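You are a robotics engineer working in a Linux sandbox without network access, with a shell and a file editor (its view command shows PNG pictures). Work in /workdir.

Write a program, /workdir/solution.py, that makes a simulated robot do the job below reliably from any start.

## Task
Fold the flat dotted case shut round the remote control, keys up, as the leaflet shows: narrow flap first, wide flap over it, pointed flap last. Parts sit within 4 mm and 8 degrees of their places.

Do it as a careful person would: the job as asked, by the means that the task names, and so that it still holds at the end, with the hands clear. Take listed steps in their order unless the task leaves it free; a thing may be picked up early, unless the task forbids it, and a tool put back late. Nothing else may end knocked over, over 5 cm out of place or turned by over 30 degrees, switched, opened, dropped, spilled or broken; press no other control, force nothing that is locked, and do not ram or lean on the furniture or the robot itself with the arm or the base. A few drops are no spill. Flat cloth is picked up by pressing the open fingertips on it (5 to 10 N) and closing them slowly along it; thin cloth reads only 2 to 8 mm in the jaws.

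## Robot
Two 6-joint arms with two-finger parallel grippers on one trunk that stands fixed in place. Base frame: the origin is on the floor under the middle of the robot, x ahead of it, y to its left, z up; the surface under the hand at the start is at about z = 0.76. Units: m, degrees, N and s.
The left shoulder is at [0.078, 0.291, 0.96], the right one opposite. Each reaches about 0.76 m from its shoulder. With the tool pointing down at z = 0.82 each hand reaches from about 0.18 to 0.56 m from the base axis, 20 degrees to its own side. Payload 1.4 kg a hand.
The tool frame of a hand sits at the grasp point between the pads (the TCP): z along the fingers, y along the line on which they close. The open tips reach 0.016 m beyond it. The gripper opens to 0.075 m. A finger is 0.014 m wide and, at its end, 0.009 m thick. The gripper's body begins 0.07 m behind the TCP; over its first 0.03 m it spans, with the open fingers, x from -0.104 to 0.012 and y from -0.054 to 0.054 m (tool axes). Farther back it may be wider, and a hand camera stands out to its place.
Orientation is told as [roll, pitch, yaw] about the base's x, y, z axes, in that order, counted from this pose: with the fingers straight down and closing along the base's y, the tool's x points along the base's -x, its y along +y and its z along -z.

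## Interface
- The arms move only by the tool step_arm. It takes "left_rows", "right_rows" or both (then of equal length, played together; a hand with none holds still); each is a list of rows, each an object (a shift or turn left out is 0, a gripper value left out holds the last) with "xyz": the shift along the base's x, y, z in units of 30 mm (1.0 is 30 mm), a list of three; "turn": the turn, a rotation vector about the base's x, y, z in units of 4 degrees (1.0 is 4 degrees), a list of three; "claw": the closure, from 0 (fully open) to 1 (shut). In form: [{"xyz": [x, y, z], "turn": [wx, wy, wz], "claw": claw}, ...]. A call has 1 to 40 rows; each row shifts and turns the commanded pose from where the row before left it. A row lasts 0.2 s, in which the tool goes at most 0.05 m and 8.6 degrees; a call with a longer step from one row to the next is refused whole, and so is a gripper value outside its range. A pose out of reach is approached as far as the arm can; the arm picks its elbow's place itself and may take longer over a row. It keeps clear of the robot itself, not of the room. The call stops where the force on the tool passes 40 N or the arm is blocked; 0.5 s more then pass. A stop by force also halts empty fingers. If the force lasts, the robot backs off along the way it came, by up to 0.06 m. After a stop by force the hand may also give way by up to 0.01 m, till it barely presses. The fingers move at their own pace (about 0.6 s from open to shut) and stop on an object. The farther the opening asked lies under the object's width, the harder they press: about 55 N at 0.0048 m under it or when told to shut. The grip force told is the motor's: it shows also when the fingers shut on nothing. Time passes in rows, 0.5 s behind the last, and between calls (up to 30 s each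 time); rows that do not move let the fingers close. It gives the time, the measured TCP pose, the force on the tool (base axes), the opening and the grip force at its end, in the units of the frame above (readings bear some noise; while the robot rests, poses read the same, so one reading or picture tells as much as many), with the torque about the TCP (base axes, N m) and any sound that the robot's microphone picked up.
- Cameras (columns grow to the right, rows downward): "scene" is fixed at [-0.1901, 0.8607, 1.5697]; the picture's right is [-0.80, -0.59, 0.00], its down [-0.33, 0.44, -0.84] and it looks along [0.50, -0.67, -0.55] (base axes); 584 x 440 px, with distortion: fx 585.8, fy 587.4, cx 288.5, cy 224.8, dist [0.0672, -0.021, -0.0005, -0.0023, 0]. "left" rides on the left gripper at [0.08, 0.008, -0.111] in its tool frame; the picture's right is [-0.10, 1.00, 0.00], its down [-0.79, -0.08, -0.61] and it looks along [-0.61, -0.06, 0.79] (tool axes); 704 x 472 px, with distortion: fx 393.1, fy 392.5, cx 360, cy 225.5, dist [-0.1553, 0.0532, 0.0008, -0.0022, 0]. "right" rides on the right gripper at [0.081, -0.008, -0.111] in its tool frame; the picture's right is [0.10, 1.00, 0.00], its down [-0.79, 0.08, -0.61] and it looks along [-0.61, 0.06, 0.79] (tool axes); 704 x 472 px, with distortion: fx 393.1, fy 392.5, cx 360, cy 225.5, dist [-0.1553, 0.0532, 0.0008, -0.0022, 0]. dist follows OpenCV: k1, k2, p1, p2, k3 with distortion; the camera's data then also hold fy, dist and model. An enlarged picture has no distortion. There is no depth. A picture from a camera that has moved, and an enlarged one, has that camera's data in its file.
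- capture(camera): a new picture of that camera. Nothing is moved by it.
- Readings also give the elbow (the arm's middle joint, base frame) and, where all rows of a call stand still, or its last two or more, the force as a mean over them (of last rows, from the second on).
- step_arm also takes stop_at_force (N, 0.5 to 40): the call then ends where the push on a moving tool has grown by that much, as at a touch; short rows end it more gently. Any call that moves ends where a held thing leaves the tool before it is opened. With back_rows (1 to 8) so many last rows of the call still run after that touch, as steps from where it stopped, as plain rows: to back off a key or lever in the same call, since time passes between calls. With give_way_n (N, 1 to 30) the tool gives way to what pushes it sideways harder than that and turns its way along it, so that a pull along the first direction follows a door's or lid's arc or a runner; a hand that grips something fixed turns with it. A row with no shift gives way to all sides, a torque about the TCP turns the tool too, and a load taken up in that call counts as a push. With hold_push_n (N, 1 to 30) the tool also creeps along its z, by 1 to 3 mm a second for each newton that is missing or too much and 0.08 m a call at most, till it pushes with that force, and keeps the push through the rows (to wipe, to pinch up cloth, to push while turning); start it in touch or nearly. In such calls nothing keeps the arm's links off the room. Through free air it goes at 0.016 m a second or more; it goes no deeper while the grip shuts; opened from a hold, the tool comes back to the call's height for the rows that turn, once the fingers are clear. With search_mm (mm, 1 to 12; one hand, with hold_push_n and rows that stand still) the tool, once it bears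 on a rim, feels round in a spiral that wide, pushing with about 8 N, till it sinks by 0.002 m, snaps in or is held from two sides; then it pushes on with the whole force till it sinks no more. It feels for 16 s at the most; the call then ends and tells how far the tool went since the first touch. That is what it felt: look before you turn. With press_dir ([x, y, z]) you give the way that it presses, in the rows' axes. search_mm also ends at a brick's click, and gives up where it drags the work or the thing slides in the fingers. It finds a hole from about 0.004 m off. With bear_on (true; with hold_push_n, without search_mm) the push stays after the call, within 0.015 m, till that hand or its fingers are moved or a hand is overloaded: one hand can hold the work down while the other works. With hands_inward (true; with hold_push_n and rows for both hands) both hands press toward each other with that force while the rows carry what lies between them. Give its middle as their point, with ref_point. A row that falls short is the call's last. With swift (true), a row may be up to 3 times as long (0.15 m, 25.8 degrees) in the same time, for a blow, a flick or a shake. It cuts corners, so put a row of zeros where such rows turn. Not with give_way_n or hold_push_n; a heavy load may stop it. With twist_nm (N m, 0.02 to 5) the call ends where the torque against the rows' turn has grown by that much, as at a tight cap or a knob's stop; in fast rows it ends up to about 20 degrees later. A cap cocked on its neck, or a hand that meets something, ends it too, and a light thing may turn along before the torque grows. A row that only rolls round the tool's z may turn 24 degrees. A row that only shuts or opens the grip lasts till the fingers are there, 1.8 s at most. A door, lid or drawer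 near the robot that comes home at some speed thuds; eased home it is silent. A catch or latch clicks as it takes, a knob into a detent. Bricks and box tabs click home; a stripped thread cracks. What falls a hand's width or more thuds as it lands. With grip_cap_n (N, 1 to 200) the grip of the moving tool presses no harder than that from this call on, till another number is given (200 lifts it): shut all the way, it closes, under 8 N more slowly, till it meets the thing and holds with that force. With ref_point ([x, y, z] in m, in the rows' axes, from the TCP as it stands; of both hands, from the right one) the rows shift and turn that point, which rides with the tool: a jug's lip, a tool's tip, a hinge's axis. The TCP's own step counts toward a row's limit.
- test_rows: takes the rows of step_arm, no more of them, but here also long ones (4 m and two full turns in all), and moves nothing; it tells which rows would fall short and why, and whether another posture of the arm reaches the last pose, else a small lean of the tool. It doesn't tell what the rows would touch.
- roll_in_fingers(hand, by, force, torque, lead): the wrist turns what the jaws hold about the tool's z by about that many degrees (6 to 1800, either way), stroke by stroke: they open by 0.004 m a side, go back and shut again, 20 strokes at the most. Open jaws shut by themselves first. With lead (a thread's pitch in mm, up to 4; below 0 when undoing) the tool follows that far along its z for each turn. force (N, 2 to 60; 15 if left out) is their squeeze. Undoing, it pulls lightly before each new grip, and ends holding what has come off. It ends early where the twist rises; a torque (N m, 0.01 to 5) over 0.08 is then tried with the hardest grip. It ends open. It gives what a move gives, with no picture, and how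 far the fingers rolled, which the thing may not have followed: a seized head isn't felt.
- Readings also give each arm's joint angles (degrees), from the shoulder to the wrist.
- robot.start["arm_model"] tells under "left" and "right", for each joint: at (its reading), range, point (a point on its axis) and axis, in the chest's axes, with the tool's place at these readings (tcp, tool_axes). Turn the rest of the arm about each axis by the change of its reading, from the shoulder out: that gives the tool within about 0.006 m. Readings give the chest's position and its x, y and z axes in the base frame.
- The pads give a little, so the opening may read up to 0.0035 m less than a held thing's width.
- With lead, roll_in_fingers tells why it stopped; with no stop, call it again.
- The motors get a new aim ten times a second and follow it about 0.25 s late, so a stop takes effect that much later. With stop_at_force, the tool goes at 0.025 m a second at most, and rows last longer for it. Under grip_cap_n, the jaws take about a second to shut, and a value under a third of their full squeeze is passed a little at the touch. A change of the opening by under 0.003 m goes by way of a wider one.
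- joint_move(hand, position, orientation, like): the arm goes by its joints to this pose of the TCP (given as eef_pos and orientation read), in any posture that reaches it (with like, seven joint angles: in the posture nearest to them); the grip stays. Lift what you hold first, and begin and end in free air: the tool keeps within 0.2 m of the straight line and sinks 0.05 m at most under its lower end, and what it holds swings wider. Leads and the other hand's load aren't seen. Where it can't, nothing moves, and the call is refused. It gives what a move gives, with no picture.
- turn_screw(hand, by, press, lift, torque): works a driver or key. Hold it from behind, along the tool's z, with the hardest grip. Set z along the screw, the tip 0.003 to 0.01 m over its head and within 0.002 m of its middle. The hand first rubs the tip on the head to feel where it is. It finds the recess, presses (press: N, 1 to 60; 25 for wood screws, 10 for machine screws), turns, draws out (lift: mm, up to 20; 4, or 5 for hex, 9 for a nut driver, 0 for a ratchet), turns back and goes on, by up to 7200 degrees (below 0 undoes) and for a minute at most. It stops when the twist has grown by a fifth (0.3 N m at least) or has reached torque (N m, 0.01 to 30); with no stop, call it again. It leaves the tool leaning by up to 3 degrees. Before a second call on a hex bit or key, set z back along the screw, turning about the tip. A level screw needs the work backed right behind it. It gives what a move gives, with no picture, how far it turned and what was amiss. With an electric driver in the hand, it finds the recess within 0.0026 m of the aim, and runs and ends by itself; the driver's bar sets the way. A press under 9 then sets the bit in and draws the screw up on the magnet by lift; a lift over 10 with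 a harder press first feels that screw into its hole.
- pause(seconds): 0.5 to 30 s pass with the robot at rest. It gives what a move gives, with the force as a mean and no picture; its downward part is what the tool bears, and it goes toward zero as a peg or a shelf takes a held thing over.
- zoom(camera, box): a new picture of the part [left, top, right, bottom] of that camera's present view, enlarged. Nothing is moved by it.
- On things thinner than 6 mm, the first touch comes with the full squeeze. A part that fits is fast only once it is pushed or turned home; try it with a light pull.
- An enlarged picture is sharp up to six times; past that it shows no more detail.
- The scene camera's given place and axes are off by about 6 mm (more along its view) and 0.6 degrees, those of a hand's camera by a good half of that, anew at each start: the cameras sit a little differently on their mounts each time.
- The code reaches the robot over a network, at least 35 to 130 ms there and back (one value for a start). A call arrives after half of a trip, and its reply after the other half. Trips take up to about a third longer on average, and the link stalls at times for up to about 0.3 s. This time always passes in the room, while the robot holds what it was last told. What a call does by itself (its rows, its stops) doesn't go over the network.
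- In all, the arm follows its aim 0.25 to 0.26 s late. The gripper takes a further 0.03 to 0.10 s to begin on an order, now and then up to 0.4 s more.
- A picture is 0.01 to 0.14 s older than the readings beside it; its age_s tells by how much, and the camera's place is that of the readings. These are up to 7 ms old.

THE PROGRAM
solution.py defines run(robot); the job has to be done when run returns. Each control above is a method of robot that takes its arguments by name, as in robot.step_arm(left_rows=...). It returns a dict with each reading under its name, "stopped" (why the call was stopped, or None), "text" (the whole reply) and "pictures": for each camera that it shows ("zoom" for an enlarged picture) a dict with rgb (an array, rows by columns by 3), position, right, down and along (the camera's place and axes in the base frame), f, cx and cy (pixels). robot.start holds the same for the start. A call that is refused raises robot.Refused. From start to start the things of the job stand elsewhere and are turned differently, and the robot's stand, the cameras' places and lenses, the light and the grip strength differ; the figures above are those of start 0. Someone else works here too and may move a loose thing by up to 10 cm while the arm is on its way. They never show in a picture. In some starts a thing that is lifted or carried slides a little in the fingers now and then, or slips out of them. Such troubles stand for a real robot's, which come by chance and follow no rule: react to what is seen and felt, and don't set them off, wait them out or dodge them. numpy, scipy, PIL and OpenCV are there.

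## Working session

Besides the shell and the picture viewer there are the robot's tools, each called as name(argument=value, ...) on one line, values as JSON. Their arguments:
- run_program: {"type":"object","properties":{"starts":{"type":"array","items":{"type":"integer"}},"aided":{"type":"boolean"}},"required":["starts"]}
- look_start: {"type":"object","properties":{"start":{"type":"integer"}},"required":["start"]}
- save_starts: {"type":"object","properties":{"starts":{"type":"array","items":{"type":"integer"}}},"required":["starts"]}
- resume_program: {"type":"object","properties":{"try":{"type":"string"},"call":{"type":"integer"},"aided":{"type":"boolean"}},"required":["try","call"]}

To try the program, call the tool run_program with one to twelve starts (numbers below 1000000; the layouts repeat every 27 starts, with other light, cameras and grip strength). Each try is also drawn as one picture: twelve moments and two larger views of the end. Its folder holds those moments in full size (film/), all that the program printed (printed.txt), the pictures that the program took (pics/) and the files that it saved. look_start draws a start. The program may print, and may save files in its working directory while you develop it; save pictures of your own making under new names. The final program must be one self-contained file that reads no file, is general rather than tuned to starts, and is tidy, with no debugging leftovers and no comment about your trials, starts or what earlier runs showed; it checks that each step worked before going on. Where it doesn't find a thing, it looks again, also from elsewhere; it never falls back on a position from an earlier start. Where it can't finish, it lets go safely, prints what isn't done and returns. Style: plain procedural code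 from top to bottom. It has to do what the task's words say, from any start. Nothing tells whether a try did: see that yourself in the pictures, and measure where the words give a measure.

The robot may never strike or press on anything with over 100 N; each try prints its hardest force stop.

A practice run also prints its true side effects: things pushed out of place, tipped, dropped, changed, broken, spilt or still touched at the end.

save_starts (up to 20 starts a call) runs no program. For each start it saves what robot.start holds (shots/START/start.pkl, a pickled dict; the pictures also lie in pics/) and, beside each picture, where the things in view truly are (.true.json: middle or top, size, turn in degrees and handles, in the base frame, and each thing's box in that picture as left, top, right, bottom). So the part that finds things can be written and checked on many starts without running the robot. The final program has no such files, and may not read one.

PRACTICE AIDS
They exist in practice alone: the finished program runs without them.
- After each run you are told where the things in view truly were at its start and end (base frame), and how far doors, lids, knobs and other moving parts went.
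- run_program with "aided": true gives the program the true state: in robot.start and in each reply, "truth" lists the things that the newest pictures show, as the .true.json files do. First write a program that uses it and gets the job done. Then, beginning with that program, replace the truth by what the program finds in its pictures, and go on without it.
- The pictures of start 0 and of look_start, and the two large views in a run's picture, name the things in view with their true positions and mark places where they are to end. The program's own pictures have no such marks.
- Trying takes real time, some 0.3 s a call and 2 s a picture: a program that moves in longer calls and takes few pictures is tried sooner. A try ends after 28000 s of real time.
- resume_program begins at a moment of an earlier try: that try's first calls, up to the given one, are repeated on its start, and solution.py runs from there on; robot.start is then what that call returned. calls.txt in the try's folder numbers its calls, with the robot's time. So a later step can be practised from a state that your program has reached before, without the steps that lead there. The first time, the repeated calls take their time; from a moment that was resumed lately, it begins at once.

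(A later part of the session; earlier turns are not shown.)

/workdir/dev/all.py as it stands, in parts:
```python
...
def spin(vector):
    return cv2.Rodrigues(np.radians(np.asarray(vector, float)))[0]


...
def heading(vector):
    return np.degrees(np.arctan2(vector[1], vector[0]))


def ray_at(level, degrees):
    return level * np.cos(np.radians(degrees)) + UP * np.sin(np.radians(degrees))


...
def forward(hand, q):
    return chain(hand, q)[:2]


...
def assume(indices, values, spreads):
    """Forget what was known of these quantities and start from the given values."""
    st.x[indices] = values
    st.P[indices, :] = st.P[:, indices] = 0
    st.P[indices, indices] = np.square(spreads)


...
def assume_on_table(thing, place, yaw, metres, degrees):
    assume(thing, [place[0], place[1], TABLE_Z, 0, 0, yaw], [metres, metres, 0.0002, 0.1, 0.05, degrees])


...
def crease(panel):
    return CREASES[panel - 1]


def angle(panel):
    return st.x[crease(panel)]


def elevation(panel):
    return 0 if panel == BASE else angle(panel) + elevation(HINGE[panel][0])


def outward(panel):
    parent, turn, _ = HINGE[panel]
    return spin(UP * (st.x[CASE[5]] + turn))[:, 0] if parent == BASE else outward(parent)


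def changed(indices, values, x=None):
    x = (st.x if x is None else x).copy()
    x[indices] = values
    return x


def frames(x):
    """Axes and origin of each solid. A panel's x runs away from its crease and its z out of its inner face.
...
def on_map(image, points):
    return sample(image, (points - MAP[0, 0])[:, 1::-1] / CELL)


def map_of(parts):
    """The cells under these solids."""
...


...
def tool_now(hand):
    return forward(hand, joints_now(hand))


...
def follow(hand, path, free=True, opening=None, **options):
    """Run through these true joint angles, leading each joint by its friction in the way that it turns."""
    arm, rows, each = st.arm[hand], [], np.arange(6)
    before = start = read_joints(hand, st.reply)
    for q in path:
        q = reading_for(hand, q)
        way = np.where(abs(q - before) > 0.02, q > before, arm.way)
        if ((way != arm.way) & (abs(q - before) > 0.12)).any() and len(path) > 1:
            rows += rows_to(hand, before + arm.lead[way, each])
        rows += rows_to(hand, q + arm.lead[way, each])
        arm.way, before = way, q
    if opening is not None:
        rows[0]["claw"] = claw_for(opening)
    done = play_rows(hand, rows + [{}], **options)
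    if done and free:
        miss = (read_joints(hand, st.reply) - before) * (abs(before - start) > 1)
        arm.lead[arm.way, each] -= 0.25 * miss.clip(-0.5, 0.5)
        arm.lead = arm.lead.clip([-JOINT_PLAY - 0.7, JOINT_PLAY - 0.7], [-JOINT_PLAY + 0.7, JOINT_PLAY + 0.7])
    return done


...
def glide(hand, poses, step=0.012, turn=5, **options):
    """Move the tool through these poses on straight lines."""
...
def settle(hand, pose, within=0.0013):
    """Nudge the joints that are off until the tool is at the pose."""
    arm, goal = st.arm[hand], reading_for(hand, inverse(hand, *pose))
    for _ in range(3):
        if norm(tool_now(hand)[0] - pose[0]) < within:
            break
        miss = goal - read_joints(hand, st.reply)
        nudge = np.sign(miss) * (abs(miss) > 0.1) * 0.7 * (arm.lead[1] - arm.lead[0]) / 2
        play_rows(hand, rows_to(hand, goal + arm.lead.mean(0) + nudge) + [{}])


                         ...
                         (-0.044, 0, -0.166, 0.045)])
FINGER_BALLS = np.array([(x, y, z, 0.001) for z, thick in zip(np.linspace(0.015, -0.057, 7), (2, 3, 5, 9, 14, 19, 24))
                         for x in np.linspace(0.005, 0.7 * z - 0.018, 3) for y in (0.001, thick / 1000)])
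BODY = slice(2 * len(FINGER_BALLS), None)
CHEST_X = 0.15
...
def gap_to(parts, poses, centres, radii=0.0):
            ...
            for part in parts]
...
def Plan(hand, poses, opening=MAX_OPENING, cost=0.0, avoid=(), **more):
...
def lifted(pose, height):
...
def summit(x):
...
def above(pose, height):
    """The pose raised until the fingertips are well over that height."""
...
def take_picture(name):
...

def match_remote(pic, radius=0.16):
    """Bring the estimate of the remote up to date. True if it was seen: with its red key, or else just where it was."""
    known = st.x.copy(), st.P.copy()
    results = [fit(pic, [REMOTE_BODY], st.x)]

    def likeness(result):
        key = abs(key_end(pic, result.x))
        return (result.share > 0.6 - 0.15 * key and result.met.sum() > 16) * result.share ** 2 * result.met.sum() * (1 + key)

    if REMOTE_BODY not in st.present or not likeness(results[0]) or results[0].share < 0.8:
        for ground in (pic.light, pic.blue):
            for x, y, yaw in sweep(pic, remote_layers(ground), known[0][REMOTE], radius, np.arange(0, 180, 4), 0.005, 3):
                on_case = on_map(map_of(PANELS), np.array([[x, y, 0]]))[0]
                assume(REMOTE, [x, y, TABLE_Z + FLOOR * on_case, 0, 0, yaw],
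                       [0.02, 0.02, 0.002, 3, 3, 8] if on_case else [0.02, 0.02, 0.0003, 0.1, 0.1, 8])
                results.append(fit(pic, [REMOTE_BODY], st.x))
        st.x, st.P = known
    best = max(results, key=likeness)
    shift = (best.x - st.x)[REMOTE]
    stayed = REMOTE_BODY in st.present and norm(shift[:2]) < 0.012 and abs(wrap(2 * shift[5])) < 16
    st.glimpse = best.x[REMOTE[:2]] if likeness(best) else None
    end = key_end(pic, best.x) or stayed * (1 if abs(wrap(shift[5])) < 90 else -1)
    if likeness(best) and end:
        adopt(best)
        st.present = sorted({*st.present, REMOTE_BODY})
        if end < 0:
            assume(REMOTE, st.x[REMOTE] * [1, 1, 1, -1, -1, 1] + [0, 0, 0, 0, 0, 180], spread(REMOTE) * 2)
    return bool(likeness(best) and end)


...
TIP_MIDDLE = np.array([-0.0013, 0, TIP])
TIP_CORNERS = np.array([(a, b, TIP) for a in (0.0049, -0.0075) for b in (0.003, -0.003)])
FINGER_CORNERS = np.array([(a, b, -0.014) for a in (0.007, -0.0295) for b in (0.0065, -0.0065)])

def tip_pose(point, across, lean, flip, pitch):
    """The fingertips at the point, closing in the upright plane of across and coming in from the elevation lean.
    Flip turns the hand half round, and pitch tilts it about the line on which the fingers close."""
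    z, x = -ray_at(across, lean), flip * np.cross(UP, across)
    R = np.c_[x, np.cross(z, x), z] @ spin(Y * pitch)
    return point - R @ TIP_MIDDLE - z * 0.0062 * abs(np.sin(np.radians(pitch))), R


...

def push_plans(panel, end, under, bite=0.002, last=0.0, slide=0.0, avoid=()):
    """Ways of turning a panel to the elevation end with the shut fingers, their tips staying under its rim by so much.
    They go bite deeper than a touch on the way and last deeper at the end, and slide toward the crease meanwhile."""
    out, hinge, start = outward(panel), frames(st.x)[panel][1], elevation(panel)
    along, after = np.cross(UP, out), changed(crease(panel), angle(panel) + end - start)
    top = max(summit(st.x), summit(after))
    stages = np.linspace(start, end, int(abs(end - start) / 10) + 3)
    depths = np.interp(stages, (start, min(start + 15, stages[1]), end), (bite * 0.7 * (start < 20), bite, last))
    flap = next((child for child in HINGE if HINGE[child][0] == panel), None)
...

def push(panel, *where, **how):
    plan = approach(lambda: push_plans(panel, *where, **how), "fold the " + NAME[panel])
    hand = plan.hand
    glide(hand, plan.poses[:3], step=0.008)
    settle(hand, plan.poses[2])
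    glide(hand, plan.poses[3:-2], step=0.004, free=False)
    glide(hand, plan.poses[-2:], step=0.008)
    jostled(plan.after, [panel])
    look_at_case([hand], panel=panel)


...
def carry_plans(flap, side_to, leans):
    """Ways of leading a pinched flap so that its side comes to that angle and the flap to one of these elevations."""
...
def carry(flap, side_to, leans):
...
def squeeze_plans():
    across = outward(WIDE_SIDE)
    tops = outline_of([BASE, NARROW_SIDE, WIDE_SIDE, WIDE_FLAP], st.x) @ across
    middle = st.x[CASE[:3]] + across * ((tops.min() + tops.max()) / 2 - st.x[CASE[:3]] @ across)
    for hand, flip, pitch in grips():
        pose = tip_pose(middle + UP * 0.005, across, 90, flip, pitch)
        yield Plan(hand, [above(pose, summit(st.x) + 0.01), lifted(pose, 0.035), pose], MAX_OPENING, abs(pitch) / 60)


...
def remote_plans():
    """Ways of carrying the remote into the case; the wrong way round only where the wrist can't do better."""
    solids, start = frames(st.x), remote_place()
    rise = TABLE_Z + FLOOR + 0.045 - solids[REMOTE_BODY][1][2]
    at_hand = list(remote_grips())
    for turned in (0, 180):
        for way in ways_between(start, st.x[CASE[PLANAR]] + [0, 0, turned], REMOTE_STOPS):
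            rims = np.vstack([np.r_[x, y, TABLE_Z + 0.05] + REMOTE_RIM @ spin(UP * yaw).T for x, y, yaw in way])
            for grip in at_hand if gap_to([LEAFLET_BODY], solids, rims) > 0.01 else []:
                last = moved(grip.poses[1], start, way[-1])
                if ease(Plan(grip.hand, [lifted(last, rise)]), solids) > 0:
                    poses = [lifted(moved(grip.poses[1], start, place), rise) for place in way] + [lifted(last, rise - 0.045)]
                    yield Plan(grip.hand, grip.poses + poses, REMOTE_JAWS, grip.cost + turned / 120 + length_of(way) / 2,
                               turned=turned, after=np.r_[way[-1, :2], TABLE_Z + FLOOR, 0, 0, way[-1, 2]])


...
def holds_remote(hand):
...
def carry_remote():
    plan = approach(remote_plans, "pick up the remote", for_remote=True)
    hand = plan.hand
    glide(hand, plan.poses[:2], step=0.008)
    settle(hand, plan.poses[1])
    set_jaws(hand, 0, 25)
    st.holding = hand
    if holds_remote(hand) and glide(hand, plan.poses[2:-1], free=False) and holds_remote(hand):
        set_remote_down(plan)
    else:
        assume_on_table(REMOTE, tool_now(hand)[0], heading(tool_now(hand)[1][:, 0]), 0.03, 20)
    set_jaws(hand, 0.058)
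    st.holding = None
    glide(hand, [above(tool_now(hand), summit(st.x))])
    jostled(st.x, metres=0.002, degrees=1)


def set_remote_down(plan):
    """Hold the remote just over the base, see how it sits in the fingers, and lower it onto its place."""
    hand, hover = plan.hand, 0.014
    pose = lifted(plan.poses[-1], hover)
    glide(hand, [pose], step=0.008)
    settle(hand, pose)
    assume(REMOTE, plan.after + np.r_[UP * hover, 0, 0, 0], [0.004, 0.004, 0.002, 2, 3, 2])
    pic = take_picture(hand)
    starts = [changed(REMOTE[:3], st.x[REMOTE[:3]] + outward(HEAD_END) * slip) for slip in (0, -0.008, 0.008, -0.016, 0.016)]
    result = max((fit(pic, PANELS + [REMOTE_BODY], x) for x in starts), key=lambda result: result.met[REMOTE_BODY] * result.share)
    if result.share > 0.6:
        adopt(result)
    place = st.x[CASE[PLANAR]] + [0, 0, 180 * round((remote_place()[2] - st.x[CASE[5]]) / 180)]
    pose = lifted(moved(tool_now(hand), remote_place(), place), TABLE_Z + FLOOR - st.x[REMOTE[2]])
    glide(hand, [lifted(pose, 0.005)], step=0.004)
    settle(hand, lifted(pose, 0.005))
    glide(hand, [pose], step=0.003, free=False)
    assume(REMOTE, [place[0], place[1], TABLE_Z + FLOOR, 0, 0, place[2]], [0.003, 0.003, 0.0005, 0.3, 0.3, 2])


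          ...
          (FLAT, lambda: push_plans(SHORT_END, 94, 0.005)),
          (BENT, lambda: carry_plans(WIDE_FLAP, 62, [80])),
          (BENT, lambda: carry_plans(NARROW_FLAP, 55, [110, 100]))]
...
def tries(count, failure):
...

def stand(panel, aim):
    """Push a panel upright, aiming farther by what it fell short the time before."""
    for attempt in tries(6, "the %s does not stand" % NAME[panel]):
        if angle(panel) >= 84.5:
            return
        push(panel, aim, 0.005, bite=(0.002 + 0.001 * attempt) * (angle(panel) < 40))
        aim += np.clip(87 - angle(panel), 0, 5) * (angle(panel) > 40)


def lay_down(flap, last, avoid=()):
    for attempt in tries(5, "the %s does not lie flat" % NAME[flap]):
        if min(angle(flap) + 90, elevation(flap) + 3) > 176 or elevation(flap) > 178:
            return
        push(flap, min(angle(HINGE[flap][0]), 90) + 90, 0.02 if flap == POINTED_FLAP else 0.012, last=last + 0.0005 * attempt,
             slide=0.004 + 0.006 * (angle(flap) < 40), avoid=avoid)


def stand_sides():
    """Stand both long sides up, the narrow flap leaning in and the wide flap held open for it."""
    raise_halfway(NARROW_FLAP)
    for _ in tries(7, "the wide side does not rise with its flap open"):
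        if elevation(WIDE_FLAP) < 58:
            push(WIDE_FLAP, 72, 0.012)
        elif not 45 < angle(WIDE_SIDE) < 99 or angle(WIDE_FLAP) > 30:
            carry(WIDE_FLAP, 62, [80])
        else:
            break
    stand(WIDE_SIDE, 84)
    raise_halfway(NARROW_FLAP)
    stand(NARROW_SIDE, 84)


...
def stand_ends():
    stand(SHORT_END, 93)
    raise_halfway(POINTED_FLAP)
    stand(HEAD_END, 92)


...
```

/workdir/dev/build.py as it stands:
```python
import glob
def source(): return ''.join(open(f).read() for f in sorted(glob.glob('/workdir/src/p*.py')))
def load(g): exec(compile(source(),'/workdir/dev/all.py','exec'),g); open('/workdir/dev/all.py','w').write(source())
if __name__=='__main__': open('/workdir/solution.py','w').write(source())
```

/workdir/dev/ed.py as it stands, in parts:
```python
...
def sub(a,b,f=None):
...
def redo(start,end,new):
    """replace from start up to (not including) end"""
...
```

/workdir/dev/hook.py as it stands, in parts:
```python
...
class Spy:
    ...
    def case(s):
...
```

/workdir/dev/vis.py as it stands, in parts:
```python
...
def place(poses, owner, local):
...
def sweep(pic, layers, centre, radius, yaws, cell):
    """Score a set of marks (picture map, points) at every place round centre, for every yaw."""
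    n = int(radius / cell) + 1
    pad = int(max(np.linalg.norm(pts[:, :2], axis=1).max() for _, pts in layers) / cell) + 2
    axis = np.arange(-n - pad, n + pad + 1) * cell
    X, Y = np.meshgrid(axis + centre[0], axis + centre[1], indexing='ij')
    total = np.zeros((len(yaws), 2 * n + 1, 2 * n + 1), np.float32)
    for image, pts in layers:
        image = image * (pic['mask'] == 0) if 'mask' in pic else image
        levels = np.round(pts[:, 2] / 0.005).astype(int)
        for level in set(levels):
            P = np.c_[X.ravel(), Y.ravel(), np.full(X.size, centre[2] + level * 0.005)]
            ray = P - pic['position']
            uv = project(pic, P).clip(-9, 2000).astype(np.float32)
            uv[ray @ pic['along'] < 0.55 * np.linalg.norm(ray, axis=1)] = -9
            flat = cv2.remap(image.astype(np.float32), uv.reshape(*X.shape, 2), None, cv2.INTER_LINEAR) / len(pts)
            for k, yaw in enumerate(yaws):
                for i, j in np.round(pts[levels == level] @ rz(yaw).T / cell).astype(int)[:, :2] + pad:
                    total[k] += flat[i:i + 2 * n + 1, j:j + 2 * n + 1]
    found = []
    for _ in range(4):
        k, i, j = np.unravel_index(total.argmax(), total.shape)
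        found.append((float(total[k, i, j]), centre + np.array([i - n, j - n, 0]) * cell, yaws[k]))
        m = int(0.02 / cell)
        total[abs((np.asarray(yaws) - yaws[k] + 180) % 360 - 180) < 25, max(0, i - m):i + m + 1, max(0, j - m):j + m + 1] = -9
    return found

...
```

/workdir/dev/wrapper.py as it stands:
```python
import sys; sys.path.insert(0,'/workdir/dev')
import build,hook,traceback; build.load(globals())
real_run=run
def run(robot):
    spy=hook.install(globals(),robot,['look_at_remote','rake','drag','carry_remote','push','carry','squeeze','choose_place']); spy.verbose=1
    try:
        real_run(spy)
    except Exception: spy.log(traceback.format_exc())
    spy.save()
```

```bash
cd /workdir && cp dev/wrapper.py solution.py && cat > /tmp/e.py <<'EOF'
import sys; sys.path.insert(0,'/workdir/dev')
from ed import *
# command resync
sub('''        arm.lead[arm.way, each] -= 0.25 * miss.clip(-0.5, 0.5)
''','''        arm.command = forward(hand, before + arm.lead[arm.way, each] + miss * (abs(miss) > 0.9))
        arm.lead[arm.way, each] -= 0.25 * miss.clip(-0.5, 0.5)
''')
sub("(2, 3, 5, 9, 14, 19, 24))","(6, 7, 8, 10, 14, 19, 24))")
redo('TIP_CORNERS = np.array','def tip_pose(','''TIP_CORNERS = np.array([(a, b, TIP) for a in (0.0052, -0.0075) for b in (0.0065, -0.0065)])


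''')
redo('def push_plans(panel','def push(panel','''def push_plans(panel, end, under, bite=0.002, last=0.0, slide=0.0, leans=(10, 0, 20, -10, 30), avoid=()):
    """Ways of turning a panel to the elevation end with the shut fingers, their tips staying under its rim by so much.
    They go bite deeper than a touch on the way and last deeper at the end, and slide toward the crease meanwhile.
    They lean outward by one of these angles, the first being the best."""
    solids, out, start = frames(st.x), outward(panel), elevation(panel)
    along, after = np.cross(UP, out), changed(crease(panel), angle(panel) + end - start)
    top = max(summit(st.x), summit(after))
    stages = np.linspace(start, end, int(abs(end - start) / 10) + 3)
    depths = np.interp(stages, (start, min(start + 15, stages[1]), end), (bite * 0.7 * (start < 20), bite, last))
    flaps = [child for child in HINGE if HINGE[child][0] == panel]
    for turn, lean, pitch in product((1, -1) if panel == POINTED_FLAP else (0, 1, -1), leans, (0, -15, 15, -30, 30)):
        R = spin(along * lean) @ spin(out * pitch) @ spin(UP * (heading(out) + 90 * turn)) @ DOWNWARD
        tips = TIP_CORNERS @ R.T
        front = tips[(tips @ out).argmin()]

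        def touch(stage, gap, back=0.0):
            normal = ray_at(out, max(stage, 90 - lean) - 90)
            rim = solids[panel][1] + ray_at(out, stage) * LENGTH[panel] + ray_at(out, stage - 90) * SKIN
            p = rim - ray_at(out, max(stage, 90 - lean)) * (under + back) - front + along * ((front - tips.mean(0)) @ along)
            p += normal * (gap - ((tips - front) @ normal).min())
            return p + UP * max(0, TABLE_Z + 0.0003 - p[2] - tips[:, 2].min()), R

        def drawn_back(pose):
            p = above(pose, top)[0]
            return p + out * (p[2] - pose[0][2]) * np.tan(np.radians(max(lean, 0))), R

        p = touch(start, 0.004)[0]
        brushes = gap_to(flaps, solids, p + SHUT_FINGERS @ R.T) < 0
        poses = [drawn_back(touch(start, 0.012)), touch(start, 0.012), touch(start, 0.006)]
        poses += map(touch, stages, -depths, np.linspace(0, slide, len(stages)))
        poses += [touch(end, 0.008, slide), drawn_back(touch(end, 0.012, slide))]
        for hand in SIDE:
            yield Plan(hand, poses, 0.0, (abs(pitch) + abs(lean - leans[0])) / 60 + 0.6 * brushes, avoid, after=after)


''')
sub('''BODY = slice(2''','''SHUT_FINGERS = np.vstack([FINGER_BALLS[:, :3], FINGER_BALLS[:, :3] * [1, -1, 1]])
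BODY = slice(2''')
sub("(BENT, lambda: carry_plans(WIDE_FLAP, 62, [80])),","(BENT, lambda: carry_plans(WIDE_FLAP, 62, [72, 82])),")
sub('''        elif not 45 < angle(WIDE_SIDE) < 99 or angle(WIDE_FLAP) > 30:
            carry(WIDE_FLAP, 62, [80])''','''        elif not 45 < angle(WIDE_SIDE) < 99 or angle(WIDE_FLAP) > 26:
            carry(WIDE_FLAP, 62, [72, 82])''')
redo('def stand(panel, aim):','def stand_sides():','''def stand(panel, aim):
    """Push a panel up by its rim. Upright fingers that reach down to the table then square it: they can't push it too far."""
    for attempt in tries(6, "the %s does not stand" % NAME[panel]):
        if angle(panel) >= 85:
            return
        if angle(panel) < 66:
            push(panel, aim, 0.005, bite=(0.002 + 0.001 * attempt) * (angle(panel) < 40), leans=(15, 25, 5, 35))
        else:
            push(panel, 90, LENGTH[panel], bite=0, last=0.004 + 0.001 * attempt, leans=[1])


def lay_down(flap, last, avoid=()):
    side = HINGE[flap][0]
    for attempt in tries(5, "the %s does not lie flat" % NAME[flap]):
        if angle(side) < 80:
            stand(side, 88)
        if min(angle(flap) + 90, elevation(flap) + 3) > 176 or elevation(flap) > 178:
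            return
        push(flap, min(angle(side), 90) + 90, 0.02 if flap == POINTED_FLAP else 0.012, last=last + 0.0005 * attempt,
             slide=0.004 + 0.006 * (angle(flap) < 40), leans=(0, 10, 20, -10, 30), avoid=avoid)


''')
sub("    stand(WIDE_SIDE, 84)\n","    stand(WIDE_SIDE, 90)\n")
sub("    stand(NARROW_SIDE, 84)\n","    stand(NARROW_SIDE, 86)\n")
sub("stand(SHORT_END, 93)","stand(SHORT_END, 97)")
sub("stand(HEAD_END, 92)","stand(HEAD_END, 97)")
sub("pose = tip_pose(middle + UP * 0.005, across","pose = tip_pose(middle + UP * 0.0025, across")
# remote
sub('''                on_case = on_map(map_of(PANELS), np.array([[x, y, 0]]))[0]
                assume(REMOTE, [x, y, TABLE_Z + FLOOR * on_case, 0, 0, yaw],
                       [0.02, 0.02, 0.002, 3, 3, 8] if on_case else [0.02, 0.02, 0.0003, 0.1, 0.1, 8])
''','''                assume_remote_lies((x, y), yaw, 0.02, 8)
''')
sub('''def match_remote(pic, radius=0.16):''','''def assume_remote_lies(place, yaw, metres, degrees):
    """The remote lies about there: flat on the table, or not so surely flat on the case."""
    assume_on_table(REMOTE, place, yaw, metres, degrees)
    if on_map(map_of(PANELS), st.x[None, REMOTE[:3]])[0]:
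        assume(REMOTE[2:5], [TABLE_Z + FLOOR, 0, 0], [0.002, 3, 3])


def match_remote(pic, radius=0.16):''')
sub("assume_on_table(REMOTE, tool_now(hand)[0], heading(tool_now(hand)[1][:, 0]), 0.03, 20)","assume_remote_lies(tool_now(hand)[0], heading(tool_now(hand)[1][:, 0]), 0.03, 20)")
sub('''    st.holding = hand
    if holds_remote(hand) and glide(hand, plan.poses[2:-1], free=False) and holds_remote(hand):
        set_remote_down(plan)''','''    st.holding = hand
    p, R = tool_now(hand)
    seat = (st.x[REMOTE[:3]] - p) @ R * [1, 0, 1]
    if holds_remote(hand) and glide(hand, plan.poses[2:-1], free=False) and holds_remote(hand):
        set_remote_down(plan, seat)''')
sub('''def set_remote_down(plan):
    """Hold the remote just over the base, see how it sits in the fingers, and lower it onto its place."""
    hand, hover = plan.hand, 0.014
    pose = lifted(plan.poses[-1], hover)
    glide(hand, [pose], step=0.008)
    settle(hand, pose)
    assume(REMOTE, plan.after + np.r_[UP * hover, 0, 0, 0], [0.004, 0.004, 0.002, 2, 3, 2])
    pic = take_picture(hand)
    starts = [changed(REMOTE[:3], st.x[REMOTE[:3]] + outward(HEAD_END) * slip) for slip in (0, -0.008, 0.008, -0.016, 0.016)]
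    result = max((fit(pic, PANELS + [REMOTE_BODY], x) for x in starts), key=lambda result: result.met[REMOTE_BODY] * result.share)
''','''def set_remote_down(plan, seat):
    """Hold the remote just over the base, see if it still has that seat in the fingers, and lower it onto its place."""
    hand = plan.hand
    glide(hand, [lifted(plan.poses[-1], 0.016)], step=0.008)
    p, R = tool_now(hand)
    assume(REMOTE, np.r_[p + R @ seat, 0, 0, plan.after], [0.0012, 0.0012, 0.001, 1, 1, 1.5])
    pic = take_picture(hand)
    starts = [changed(REMOTE[:3], st.x[REMOTE[:3]] + outward(HEAD_END) * slip) for slip in (0, -0.01, 0.01, -0.02, 0.02)]
    results = [fit(pic, PANELS + [REMOTE_BODY], x) for x in starts]
    result = max(results, key=lambda result: result.met[REMOTE_BODY] * result.share + 3 * (result is results[0]))
''')
sub("turned=turned, after=np.r_[way[-1, :2], TABLE_Z + FLOOR, 0, 0, way[-1, 2]])","turned=turned, after=way[-1, 2])")
sub('''    glide(hand, [lifted(pose, 0.005)], step=0.004)
    settle(hand, lifted(pose, 0.005))
    glide(hand, [pose], step=0.003, free=False)
''','''    glide(hand, [lifted(pose, 0.003)], step=0.003)
    settle(hand, lifted(pose, 0.0025), 0.001)
''')
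sub('''    for _ in range(3):
        if norm(tool_now(hand)[0] - pose[0]) < within:''','''    for _ in range(4):
        if norm(tool_now(hand)[0] - pose[0]) < within:''')
EOF
python3 /tmp/e.py && python3 -c "exec(open('/workdir/dev/ld.py').read())" && grep -n "SHUT_FINGERS" src/*.py
```

```text
src/p4_plan.py:8:SHUT_FINGERS = np.vstack([FINGER_BALLS[:, :3], FINGER_BALLS[:, :3] * [1, -1, 1]])
src/p5_steps.py:56:        brushes = gap_to(flaps, solids, p + SHUT_FINGERS @ R.T) < 0
```

```bash
cd /workdir && head -5 solution.py && python3 -c "exec(open('/workdir/dev/ld.py').read()); print('ok')"
```

```text
import sys; sys.path.insert(0,'/workdir/dev')
import build,hook,traceback; build.load(globals())
real_run=run
def run(robot):
    spy=hook.install(globals(),robot,['look_at_remote','rake','drag','carry_remote','push','carry','squeeze','choose_place']); spy.verbose=1
ok
```

run_program(starts=[11,14,16,18,19,21], aided=true)

```text
start 11: the program ran to its end; ended at 590 s after 237 calls; force stops 0; side effects: none; picture: runs/033_start11/film.png
truly, at the start (base frame, m): red dotted remote case middle [0.333, 0.114, 0.762], turned 124.0 degrees; remote control middle [0.494, -0.176, 0.769], turned -137.0 degrees; remote case wide flap middle [0.268, 0.071, 0.78], turned to 13.9 degrees (shut 90.0, open 0.0); remote case wide side middle [0.299, 0.092, 0.765], turned to 12.7 degrees (shut 90.0, open 0.0); remote case narrow flap middle [0.391, 0.153, 0.777], turned to 13.9 degrees (shut 90.0, open 0.0); remote case narrow side middle [0.365, 0.136, 0.764], turned to 13.1 degrees (shut 90.0, open 0.0); remote case head end middle [0.273, 0.204, 0.765], turned to 13.5 degrees (shut 90.0, open 0.0); remote case pointed flap middle [0.252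, 0.235, 0.78], turned to 14.0 degrees (shut 90.0, open 0.0); yellow striped lining middle [0.379, -0.494, 0.78]; pressing board middle [0.375, -0.49, 0.768], turned -90.0 degrees; remote case short end middle [0.392, 0.026, 0.765], turned to 14.0 degrees (shut 90.0, open 0.0); leaflet middle [0.582, 0.2, 0.893], turned -85.0 degrees; bed latch middle [0.553, -0.679, 0.83], turned to 0.0 degrees (shut 0.0, open 90.0); presser foot middle [0.661, -0.44, 0.896], slid to 0.0022 (shut 0.0, open 0.011); sewing machine middle [0.663, -0.597, 0.913], turned to -0.0 degrees (shut 0.0, open 48.0); red dotted remote cover middle [0.659, -0.399, 0.831]
truly, at the end (base frame, m): red dotted remote case middle [0.369, 0.069, 0.762], turned 72.0 degrees; remote control middle [0.368, 0.07, 0.772], turned 162.0 degrees; remote case narrow flap middle [0.373, 0.068, 0.788], turned to 79.9 degrees (shut 90.0, open 0.0); remote case wide flap middle [0.366, 0.07, 0.785], turned to 105.0 degrees (shut 90.0, open 0.0); remote case narrow side middle [0.395, 0.061, 0.773], turned to 92.8 degrees (shut 90.0, open 0.0); remote case wide side middle [0.342, 0.078, 0.775], turned to 82.5 degrees (shut 90.0, open 0.0); remote case head end middle [0.404, 0.172, 0.764], turned to 8.1 degrees (shut 90.0, open 0.0); remote case pointed flap middle [0.416, 0.208, 0.775], turned to 12.8 degrees (shut 90.0, open 0.0); remote case short end middle [0.336, -0.032, 0.765], turned to 13.1 degrees (shut 90.0, open 0.0); leaflet middle [0.585, 0.197, 0.893], turned -84.0 degrees; yellow striped lining middle [0.379, -0.494, 0.78]; pressing board middle [0.375, -0.49, 0.768], turned -90.0 degrees
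truly, parts that move: remote case wide flap turns from 90 (shut) to 0 (open) degrees: 13.9 at the start, 9.2 to 105 on the way, 105 at the end; remote case wide side turns from 90 (shut) to 0 (open) degrees: 12.7 at the start, -0.1 to 90.3 on the way, 82.5 at the end; remote case narrow flap turns from 90 (shut) to 0 (open) degrees: 13.9 at the start, 13.3 to 79.9 on the way, 79.9 at the end; remote case narrow side turns from 90 (shut) to 0 (open) degrees: 13.1 at the start, -0 to 92.9 on the way, 92.8 at the end; remote case head end turns from 90 (shut) to 0 (open) degrees: 13.5 at the start, 8.1 to 13.5 on the way, 8.1 at the end; remote case pointed flap turns from 90 (shut) to 0 (open) degrees: 14 at the start, 12.8 to 14 on the way, 12.8 at the end; remote case short end turns from 90 (shut) to 0 (open) degrees: 14 at the start, 13.1 to 14 on the way, 13.1 at the end; bed latch turns from 0 (shut) to 90 (open) degrees: 0 at the start, 0 to 0 on the way, 0 at the end
Setback: no hand can reach to fold the narrow flap
Setback: no hand can reach to fold the narrow flap
Setback: no hand can reach to fold the narrow flap
Not done: shut narrow flap, shut wide flap, stand ends, shut pointed flap, check shut

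start 14: the program ran to its end; ended at 1074 s after 441 calls; force stops 0; side effects: none; picture: runs/033_start14/film.png
truly, at the start (base frame, m): red dotted remote case middle [0.429, 0.155, 0.762], turned 99.0 degrees; remote control middle [0.634, -0.141, 0.769], turned 137.0 degrees; remote case wide flap middle [0.352, 0.143, 0.78], turned to 13.9 degrees (shut 90.0, open 0.0); remote case wide side middle [0.389, 0.149, 0.765], turned to 12.7 degrees (shut 90.0, open 0.0); remote case pointed flap middle [0.406, 0.299, 0.78], turned to 14.0 degrees (shut 90.0, open 0.0); yellow striped lining middle [0.479, -0.494, 0.78]; remote case head end middle [0.412, 0.262, 0.765], turned to 13.5 degrees (shut 90.0, open 0.0); pressing board middle [0.475, -0.49, 0.768], turned -90.0 degrees; remote case narrow side middle [0.467, 0.161, 0.764], turned to 13.1 degrees (shut 90.0, open 0.0); remote case narrow flap middle [0.498, 0.166, 0.777], turned to 13.9 degrees (shut 90.0, open 0.0); remote case short end middle [0.446, 0.05, 0.765], turned to 14.0 degrees (shut 90.0, open 0.0); leaflet middle [0.636, 0.198, 0.893], turned -87.0 degrees
truly, at the end (base frame, m): red dotted remote case middle [0.423, 0.0, 0.762], turned 131.0 degrees; remote control middle [0.423, -0.002, 0.772], turned -139.0 degrees; remote case wide flap middle [0.413, -0.009, 0.813], turned to 28.5 degrees (shut 90.0, open 0.0); remote case narrow flap middle [0.425, 0.001, 0.784], turned to 86.8 degrees (shut 90.0, open 0.0); remote case head end middle [0.352, 0.082, 0.764], turned to 6.7 degrees (shut 90.0, open 0.0); remote case pointed flap middle [0.327, 0.111, 0.773], turned to 12.1 degrees (shut 90.0, open 0.0); remote case narrow side middle [0.442, 0.016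, 0.773], turned to 96.8 degrees (shut 90.0, open 0.0); remote case wide side middle [0.403, -0.018, 0.775], turned to 90.3 degrees (shut 90.0, open 0.0); remote case short end middle [0.493, -0.081, 0.765], turned to 13.5 degrees (shut 90.0, open 0.0); leaflet middle [0.636, 0.198, 0.893], turned -87.0 degrees; yellow striped lining middle [0.479, -0.494, 0.78]; pressing board middle [0.475, -0.49, 0.768], turned -90.0 degrees
truly, parts that move: remote case wide flap turns from 90 (shut) to 0 (open) degrees: 13.9 at the start, 9.7 to 66.6 on the way, 28.5 at the end; remote case wide side turns from 90 (shut) to 0 (open) degrees: 12.7 at the start, 0 to 90.4 on the way, 90.3 at the end; remote case pointed flap turns from 90 (shut) to 0 (open) degrees: 14 at the start, 12.1 to 14 on the way, 12.1 at the end; remote case head end turns from 90 (shut) to 0 (open) degrees: 13.5 at the start, 6.7 to 13.5 on the way, 6.7 at the end; remote case narrow side turns from 90 (shut) to 0 (open) degrees: 13.1 at the start, -0.1 to 104.1 on the way, 96.8 at the end; remote case narrow flap turns from 90 (shut) to 0 (open) degrees: 13.9 at the start, 12.7 to 87.1 on the way, 86.8 at the end; remote case short end turns from 90 (shut) to 0 (open) degrees: 14 at the start, 13.5 to 14 on the way, 13.5 at the end; thread tension nut turns from 0 (shut) to 240 (open) degrees: 120 at the start, 120 to 120 on the way, 120 at the end
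Setback: the narrow side leans in
Setback: the narrow side leans in
Setback: the narrow side leans in
Not done: shut narrow flap, shut wide flap, stand ends, shut pointed flap, check shut

start 16: the program ran to its end; ended at 682 s after 273 calls; force stops 0; side effects: none; picture: runs/033_start16/film.png
truly, at the start (base frame, m): red dotted remote case middle [0.377, 0.055, 0.762], turned -10.0 degrees; remote control middle [0.645, -0.074, 0.769], turned 67.0 degrees; remote case narrow flap middle [0.365, -0.014, 0.777], turned to 13.9 degrees (shut 90.0, open 0.0); remote case short end middle [0.272, 0.073, 0.765], turned to 14.0 degrees (shut 90.0, open 0.0); remote case narrow side middle [0.37, 0.017, 0.764], turned to 13.1 degrees (shut 90.0, open 0.0); remote case wide flap middle [0.391, 0.132, 0.78], turned to 13.9 degrees (shut 90.0, open 0.0); remote case wide side middle [0.384, 0.094, 0.765], turned to 12.7 degrees (shut 90.0, open 0.0); remote case head end middle [0.483, 0.036, 0.765], turned to 13.5 degrees (shut 90.0, open 0.0); remote case pointed flap middle [0.52, 0.029, 0.78], turned to 14.0 degrees (shut 90.0, open 0.0); yellow striped lining middle [0.43, -0.444, 0.78]; pressing board middle [0.425, -0.44, 0.768], turned -90.0 degrees; leaflet middle [0.626, 0.275, 0.893], turned -93.0 degrees
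truly, at the end (base frame, m): red dotted remote case middle [0.362, -0.044, 0.762], turned 55.0 degrees; remote control middle [0.363, -0.043, 0.772], turned 145.0 degrees; remote case wide flap middle [0.35, -0.035, 0.815], turned to 15.5 degrees (shut 90.0, open 0.0); remote case narrow flap middle [0.364, -0.045, 0.784], turned to 86.9 degrees (shut 90.0, open 0.0); remote case narrow side middle [0.383, -0.059, 0.773], turned to 96.0 degrees (shut 90.0, open 0.0); remote case short end middle [0.301, -0.131, 0.765], turned to 12.6 degrees (shut 90.0, open 0.0); remote case wide side middle [0.341, -0.029, 0.775], turned to 94.3 degrees (shut 90.0, open 0.0); remote case head end middle [0.425, 0.045, 0.765], turned to 11.1 degrees (shut 90.0, open 0.0); remote case pointed flap middle [0.446, 0.076, 0.778], turned to 13.5 degrees (shut 90.0, open 0.0); pressing board middle [0.425, -0.44, 0.768], turned -90.0 degrees; yellow striped lining middle [0.43, -0.444, 0.78]; leaflet middle [0.626, 0.275, 0.893], turned -93.0 degrees; red dotted remote cover middle [0.709, -0.349, 0.831]
truly, parts that move: remote case narrow flap turns from 90 (shut) to 0 (open) degrees: 13.9 at the start, 13.7 to 87.1 on the way, 86.9 at the end; remote case short end turns from 90 (shut) to 0 (open) degrees: 14 at the start, 12.4 to 14 on the way, 12.6 at the end; remote case narrow side turns from 90 (shut) to 0 (open) degrees: 13.1 at the start, 11.6 to 98.6 on the way, 96 at the end; remote case wide flap turns from 90 (shut) to 0 (open) degrees: 13.9 at the start, 12 to 65.4 on the way, 15.5 at the end; remote case wide side turns from 90 (shut) to 0 (open) degrees: 12.7 at the start, -0.1 to 94.3 on the way, 94.3 at the end; remote case head end turns from 90 (shut) to 0 (open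) degrees: 13.5 at the start, 11.1 to 13.5 on the way, 11.1 at the end; remote case pointed flap turns from 90 (shut) to 0 (open) degrees: 14 at the start, 13.5 to 14.5 on the way, 13.5 at the end; needle bar slides from -1 (shut) to 28 (open) mm: 0 at the start, 0 to 0 on the way, 0 at the end
Setback: the narrow side leans in
Setback: the narrow side leans in
Setback: the narrow side leans in
Not done: shut narrow flap, shut wide flap, stand ends, shut pointed flap, check shut

start 18: the program ran to its end; ended at 907 s after 346 calls; force stops 0; side effects: none; picture: runs/033_start18/film.png
truly, at the start (base frame, m): red dotted remote case middle [0.453, 0.07, 0.762], turned -70.0 degrees; remote control middle [0.563, -0.105, 0.769], turned -93.0 degrees; remote case narrow flap middle [0.388, 0.046, 0.778], turned to 14.0 degrees (shut 90.0, open 0.0); remote case short end middle [0.416, 0.17, 0.765], turned to 14.0 degrees (shut 90.0, open 0.0); remote case narrow side middle [0.417, 0.057, 0.765], turned to 13.8 degrees (shut 90.0, open 0.0); remote case wide side middle [0.491, 0.084, 0.765], turned to 13.7 degrees (shut 90.0, open 0.0); remote case pointed flap middle [0.503, -0.066, 0.781], turned to 14.0 degrees (shut 90.0, open 0.0); remote case wide flap middle [0.526, 0.097, 0.781], turned to 14.0 degrees (shut 90.0, open 0.0); remote case head end middle [0.49, -0.032, 0.765], turned to 13.9 degrees (shut 90.0, open 0.0); leaflet middle [0.674, 0.233, 0.893], turned -91.0 degrees
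truly, at the end (base frame, m): red dotted remote case middle [0.385, 0.085, 0.762], turned -119.0 degrees; remote control middle [0.385, 0.083, 0.772], turned -29.0 degrees; remote case wide flap middle [0.399, 0.078, 0.814], turned to 19.9 degrees (shut 90.0, open 0.0); remote case narrow flap middle [0.384, 0.086, 0.785], turned to 77.9 degrees (shut 90.0, open 0.0); remote case narrow side middle [0.363, 0.098, 0.773], turned to 100.2 degrees (shut 90.0, open 0.0); remote case short end middle [0.437, 0.179, 0.765], turned to 13.0 degrees (shut 90.0, open 0.0); remote case wide side middle [0.408, 0.073, 0.775], turned to 92.2 degrees (shut 90.0, open 0.0); remote case head end middle [0.332, -0.009, 0.764], turned to 8.3 degrees (shut 90.0, open 0.0); remote case pointed flap middle [0.313, -0.043, 0.775], turned to 12.5 degrees (shut 90.0, open 0.0); leaflet middle [0.674, 0.233, 0.893], turned -91.0 degrees; yellow striped lining middle [0.478, -0.518, 0.78]; pressing board middle [0.473, -0.514, 0.768], turned -91.0 degrees
truly, parts that move: remote case narrow flap turns from 90 (shut) to 0 (open) degrees: 14 at the start, 13.7 to 88.7 on the way, 77.9 at the end; remote case short end turns from 90 (shut) to 0 (open) degrees: 14 at the start, 12.8 to 14 on the way, 13 at the end; remote case narrow side turns from 90 (shut) to 0 (open) degrees: 13.8 at the start, 3 to 104.4 on the way, 100.2 at the end; remote case wide side turns from 90 (shut) to 0 (open) degrees: 13.7 at the start, 0 to 92.2 on the way, 92.2 at the end; remote case pointed flap turns from 90 (shut) to 0 (open) degrees: 14 at the start, 12.5 to 14 on the way, 12.5 at the end; remote case wide flap turns from 90 (shut) to 0 (open) degrees: 14 at the start, 10.4 to 69 on the way, 19.9 at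 the end; remote case head end turns from 90 (shut) to 0 (open) degrees: 13.9 at the start, 8.3 to 13.9 on the way, 8.3 at the end; needle bar slides from -1 (shut) to 28 (open) mm: 0 at the start, 0 to 0 on the way, 0 at the end
Setback: the narrow side leans in
Setback: the narrow side leans in
Setback: the narrow side leans in
Not done: shut narrow flap, shut wide flap, stand ends, shut pointed flap, check shut

start 19: the program ran to its end; ended at 925 s after 330 calls; force stops 0; side effects: none; picture: runs/033_start19/film.png
truly, at the start (base frame, m): red dotted remote case middle [0.456, 0.033, 0.762], turned -161.0 degrees; remote control middle [0.438, -0.217, 0.769], turned -59.0 degrees; needle bar middle [0.323, -0.521, 0.955], slid to 0.0 (shut -0.001, open 0.028); foot pressure screw middle [0.335, -0.532, 1.018], turned to 120.0 degrees (shut 0.0, open 240.0); red dotted remote cover middle [0.361, -0.501, 0.831]; remote case pointed flap middle [0.319, -0.015, 0.78], turned to 14.0 degrees (shut 90.0, open 0.0); remote case wide flap middle [0.482, -0.041, 0.78], turned to 13.9 degrees (shut 90.0, open 0.0); remote case head end middle [0.354, -0.003, 0.765], turned to 13.5 degrees (shut 90.0, open 0.0); remote case wide side middle [0.469, -0.005, 0.765], turned to 12.7 degrees (shut 90.0, open 0.0); yellow striped lining middle [0.096, -0.37, 0.78]; pressing board middle [0.095, -0.364, 0.768], turned -135.0 degrees; remote case narrow side middle [0.443, 0.069, 0.764], turned to 13.1 degrees (shut 90.0, open 0.0); finished green remote cover middle [0.715, -0.341, 0.765]; remote case narrow flap middle [0.433, 0.098, 0.777], turned to 13.9 degrees (shut 90.0, open 0.0); sewing machine middle [0.223, -0.644, 0.913], turned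 to -0.0 degrees (shut 0.0, open 48.0); remote case short end middle [0.557, 0.068, 0.765], turned to 14.0 degrees (shut 90.0, open 0.0)
truly, at the end (base frame, m): remote case pointed flap middle [0.396, -0.009, 0.793], turned to 89.4 degrees (shut 90.0, open 0.0); remote case head end middle [0.375, -0.021, 0.777], turned to 91.2 degrees (shut 90.0, open 0.0); remote case wide side middle [0.469, 0.001, 0.775], turned to 90.0 degrees (shut 90.0, open 0.0); remote case wide flap middle [0.455, 0.025, 0.789], turned to 90.4 degrees (shut 90.0, open 0.0); remote case narrow flap middle [0.453, 0.028, 0.784], turned to 92.5 degrees (shut 90.0, open 0.0); remote case narrow side middle [0.442, 0.048, 0.773], turned to 91.2 degrees (shut 90.0, open 0.0); remote case short end middle [0.536, 0.07, 0.776], turned to 90.3 degrees (shut 90.0, open 0.0); leaflet middle [0.76, -0.008, 0.893], turned -136.0 degrees; red dotted remote cover middle [0.361, -0.501, 0.831]; pressing board middle [0.095, -0.364, 0.768], turned -135.0 degrees; yellow striped lining middle [0.096, -0.37, 0.78]
truly, parts that move: needle bar slides from -1 (shut) to 28 (open) mm: 0 at the start, 0 to 0 on the way, 0 at the end; foot pressure screw turns from 0 (shut) to 240 (open) degrees: 120 at the start, 120 to 120 on the way, 120 at the end; remote case pointed flap turns from 90 (shut) to 0 (open) degrees: 14 at the start, 12.9 to 89.4 on the way, 89.4 at the end; remote case wide flap turns from 90 (shut) to 0 (open) degrees: 13.9 at the start, 11.6 to 90.6 on the way, 90.4 at the end; remote case head end turns from 90 (shut) to 0 (open) degrees: 13.5 at the start, 7.3 to 91.2 on the way, 91.2 at the end; remote case wide side turns from 90 (shut) to 0 (open) degrees: 12.7 at the start, -0.1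 to 105 on the way, 90 at the end; remote case narrow side turns from 90 (shut) to 0 (open) degrees: 13.1 at the start, -0.1 to 91.2 on the way, 91.2 at the end; remote case narrow flap turns from 90 (shut) to 0 (open) degrees: 13.9 at the start, 13.8 to 104.8 on the way, 92.5 at the end
Setback: a fold is still off
Setback: a fold is still off
Setback: a fold is still off
Not done: check shut

start 21: the program ran to its end; ended at 678 s after 266 calls; force stops 0; side effects: none; picture: runs/033_start21/film.png
truly, at the start (base frame, m): red dotted remote case middle [0.512, -0.004, 0.762], turned -132.0 degrees; remote control middle [0.445, -0.23, 0.769], turned -164.0 degrees; remote case pointed flap middle [0.414, -0.112, 0.781], turned to 14.0 degrees (shut 90.0, open 0.0); remote case head end middle [0.439, -0.084, 0.765], turned to 13.9 degrees (shut 90.0, open 0.0); remote case narrow flap middle [0.46, 0.043, 0.778], turned to 14.0 degrees (shut 90.0, open 0.0); yellow striped lining middle [0.137, -0.399, 0.78]; pressing board middle [0.136, -0.393, 0.768], turned -135.0 degrees; remote case narrow side middle [0.483, 0.022, 0.765], turned to 13.8 degrees (shut 90.0, open 0.0); red dotted remote cover middle [0.396, -0.536, 0.831]; remote case wide flap middle [0.569, -0.056, 0.781], turned to 14.0 degrees (shut 90.0, open 0.0); presser foot middle [0.369, -0.567, 0.896], slid to 0.0022 (shut 0.0, open 0.011); remote case wide side middle [0.541, -0.031, 0.765], turned to 13.7 degrees (shut 90.0, open 0.0); remote case short end middle [0.583, 0.075, 0.765], turned to 14.0 degrees (shut 90.0, open 0.0)
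truly, at the end (base frame, m): remote case pointed flap middle [0.426, -0.047, 0.793], turned to 89.4 degrees (shut 90.0, open 0.0); remote case head end middle [0.41, -0.066, 0.777], turned to 91.2 degrees (shut 90.0, open 0.0); remote case wide flap middle [0.469, 0.005, 0.789], turned to 89.2 degrees (shut 90.0, open 0.0); remote case wide side middle [0.49, -0.013, 0.775], turned to 91.3 degrees (shut 90.0, open 0.0); remote case narrow flap middle [0.466, 0.008, 0.784], turned to 93.7 degrees (shut 90.0, open 0.0); remote case narrow side middle [0.45, 0.022, 0.773], turned to 90.1 degrees (shut 90.0, open 0.0); remote case short end middle [0.531, 0.075, 0.776], turned to 91.2 degrees (shut 90.0, open 0.0); leaflet middle [0.776, -0.042, 0.893], turned -135.0 degrees; pressing board middle [0.136, -0.393, 0.768], turned -135.0 degrees; yellow striped lining middle [0.137, -0.399, 0.78]; red dotted remote cover middle [0.396, -0.536, 0.831]; finished green remote cover middle [0.751, -0.376, 0.765]; needle bar middle [0.359, -0.556, 0.955], slid to 0.0 (shut -0.001, open 0.028)
truly, parts that move: remote case pointed flap turns from 90 (shut) to 0 (open) degrees: 14 at the start, 13 to 89.4 on the way, 89.4 at the end; remote case head end turns from 90 (shut) to 0 (open) degrees: 13.9 at the start, 2.2 to 91.2 on the way, 91.2 at the end; remote case narrow flap turns from 90 (shut) to 0 (open) degrees: 14 at the start, 13.6 to 93.7 on the way, 93.7 at the end; remote case narrow side turns from 90 (shut) to 0 (open) degrees: 13.8 at the start, 4.1 to 90.1 on the way, 90.1 at the end; remote case wide flap turns from 90 (shut) to 0 (open) degrees: 14 at the start, 3.5 to 89.2 on the way, 89.2 at the end; presser foot slides from 0 (shut) to 11 (open) mm: 2.2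 at the start, 2.2 to 2.2 on the way, 2.2 at the end; remote case wide side turns from 90 (shut) to 0 (open) degrees: 13.7 at the start, -0 to 94.5 on the way, 91.3 at the end; remote case short end turns from 90 (shut) to 0 (open) degrees: 14 at the start, 13.7 to 91.2 on the way, 91.2 at the end
The case is shut.
```

```bash
cd /workdir; dev/S 033
```

```text
033_start11 #237 977s choos drag CR:-100,-218,1,71 CR:3,3,4,0 CR:-2,-6,4,0 CR:0,1,4,0 pNF:-0/68 cNF:48/62 pWF:0/73 cWF:57/15 pWS:22/100 pWS:78/99 pWS:90/98 pNS:75/62 pNS:85/62 pNS:93/80 [PRINT Setback: no hand can reach to fold the narrow flap] pNF:93/80 [PRINT Setback: no hand can reach to fold the narrow flap] pNF:93/80 [PRINT Setback: no hand can reach to fold the narrow flap] [PRINT Not done: shut narrow flap, shut wide flap, stand ends, shut pointed flap, check shut] pNF:93/80
   END T 93 80 82 105 13 8 13 c 369,69,762,72,t0 r 1,1,4,0,t0 | E 96 64 81 99 13 10 12 c 370,71,72 r 0.5,-0.2,3.1,0.1
033_start14 #429 1514s ?c choos drag CR:-7,-1,4,-1 CR:-0,4,4,0 CR:1,3,4,-1 CR:0,-3,4,0 CR:-1,-2,4,-1 pNF:0/56 pNF:0/72 cNF:48/61 pWF:-0/67 cWF:53/18 pWS:90/28 pNS:83/62 pNS:102/61 pNF:102/76 pNF:103/80 pNF:104/79 pNF:104/79 pNF:104/79 [PRINT Setback: the narrow side leans in] pNF:98/83 pNF:96/87 pNF:97/87 pNF:97/87 [PRINT Setback: the narrow side leans in] pNF:97/87 pNF:97/87 pNF:97/87 pNF:97/87 [PRINT Setback: the narrow side leans in] [PRINT Not done: shut narrow flap, shut wide flap, stand ends, shut pointed flap, check shut] pNF:97/87
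   END T 97 87 90 28 14 7 12 c 423,0,762,131,t0 r -2,1,4,0,t0 | E 96 87 91 28 16 8 10 c 439,-11,130 r -2.0,-0.5,3.2,-0.4
033_start16 #262 1044s rake choos drag CR:1,-0,4,0 pNF:12/62 cNF:53/57 pWF:-0/65 cWF:60/13 pWS:81/15 pWS:94/15 pNS:84/57 pNS:98/60 pNF:98/85 pNF:98/85 pNF:99/85 pNF:99/85 [PRINT Setback: the narrow side leans in] pNF:99/85 pNF:98/85 pNF:98/85 pNF:98/85 [PRINT Setback: the narrow side leans in] pNF:97/86 pNF:96/87 pNF:97/87 pNF:97/87 [PRINT Setback: the narrow side leans in] [PRINT Not done: shut narrow flap, shut wide flap, stand ends, shut pointed flap, check shut] pNF:96/87
   END T 96 87 94 16 13 11 14 c 362,-44,762,55,t0 r 1,-0,4,0,t0 | E 96 87 95 14 13 13 11 c 371,-41,414 r 1.5,0.0,3.1,0.2
033_start18 #338 1401s ?r choos drag ?r CR:72,249,1,-63 pNF:5/70 cNF:47/63 pWF:0/69 ?c cWF:61/12 pWS:72/15 pWS:79/20 pWS:79/20 pWS:92/20 pNS:90/63 pNF:90/85 pNF:99/84 pNF:99/84 pNF:101/81 pNF:101/82 [PRINT Setback: the narrow side leans in] pNF:102/81 pNF:102/81 pNF:103/78 pNF:104/78 [PRINT Setback: the narrow side leans in] pNF:104/78 pNF:103/78 pNF:100/78 pNF:100/83 pNF:104/78 [PRINT Setback: the narrow side leans in] [PRINT Not done: shut narrow flap, shut wide flap, stand ends, shut pointed flap, check shut] pNF:100/78
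   END T 100 78 92 20 13 8 12 c 385,85,762,-119,t0 r 2,1,4,0,t0 | E 101 77 91 21 14 10 10 c 397,89,242 r 1.1,1.9,3.1,-0.2
033_start19 #266 1094s choos drag CR:1,2,4,0 pNF:-0/69 cNF:49/60 pWF:0/68 cWF:49/23 pWS:81/27 pWS:105/27 pNS:71/59 pNF:72/105 pNS:91/93 pNS:91/93 pWF:90/91 sq:91/93/90/91 pSE:91 pPF:7/66 cPF:58/50 pHE:91/50 pPF:91/89 [PRINT Setback: a fold is still off] [PRINT Setback: a fold is still off] [PRINT Setback: a fold is still off] [PRINT Not done: check shut] sq:91/92/90/90
   END T 91 92 90 90 90 91 89 c 455,24,762,-150,t0 r 1,-2,4,0,t0 | E 94 93 87 92 100 90 90 c 446,21,209 r 0.8,-0.3,3.0,0.1
033_start21 #250 1018s ?r ?r choos drag CR:-2,-1,4,0 pNF:11/62 cNF:42/66 pWF:-0/56 pWF:-0/70 cWF:67/7 pWS:85/9 pNS:85/67 pNF:87/93 pWF:94/86 sq:90/93/92/89 pSE:64 pPF:2/89 cPF:57/52 pHE:91/52 pPF:91/89 pSE:64 pSE:91
   END T 90 94 91 89 91 91 89 c 470,5,762,-131,t0 r 0,1,4,0,t0 | E 91 106 89 90 91 91 89 c 460,-6,228 r -0.8,1.1,3.0,-0.5
```

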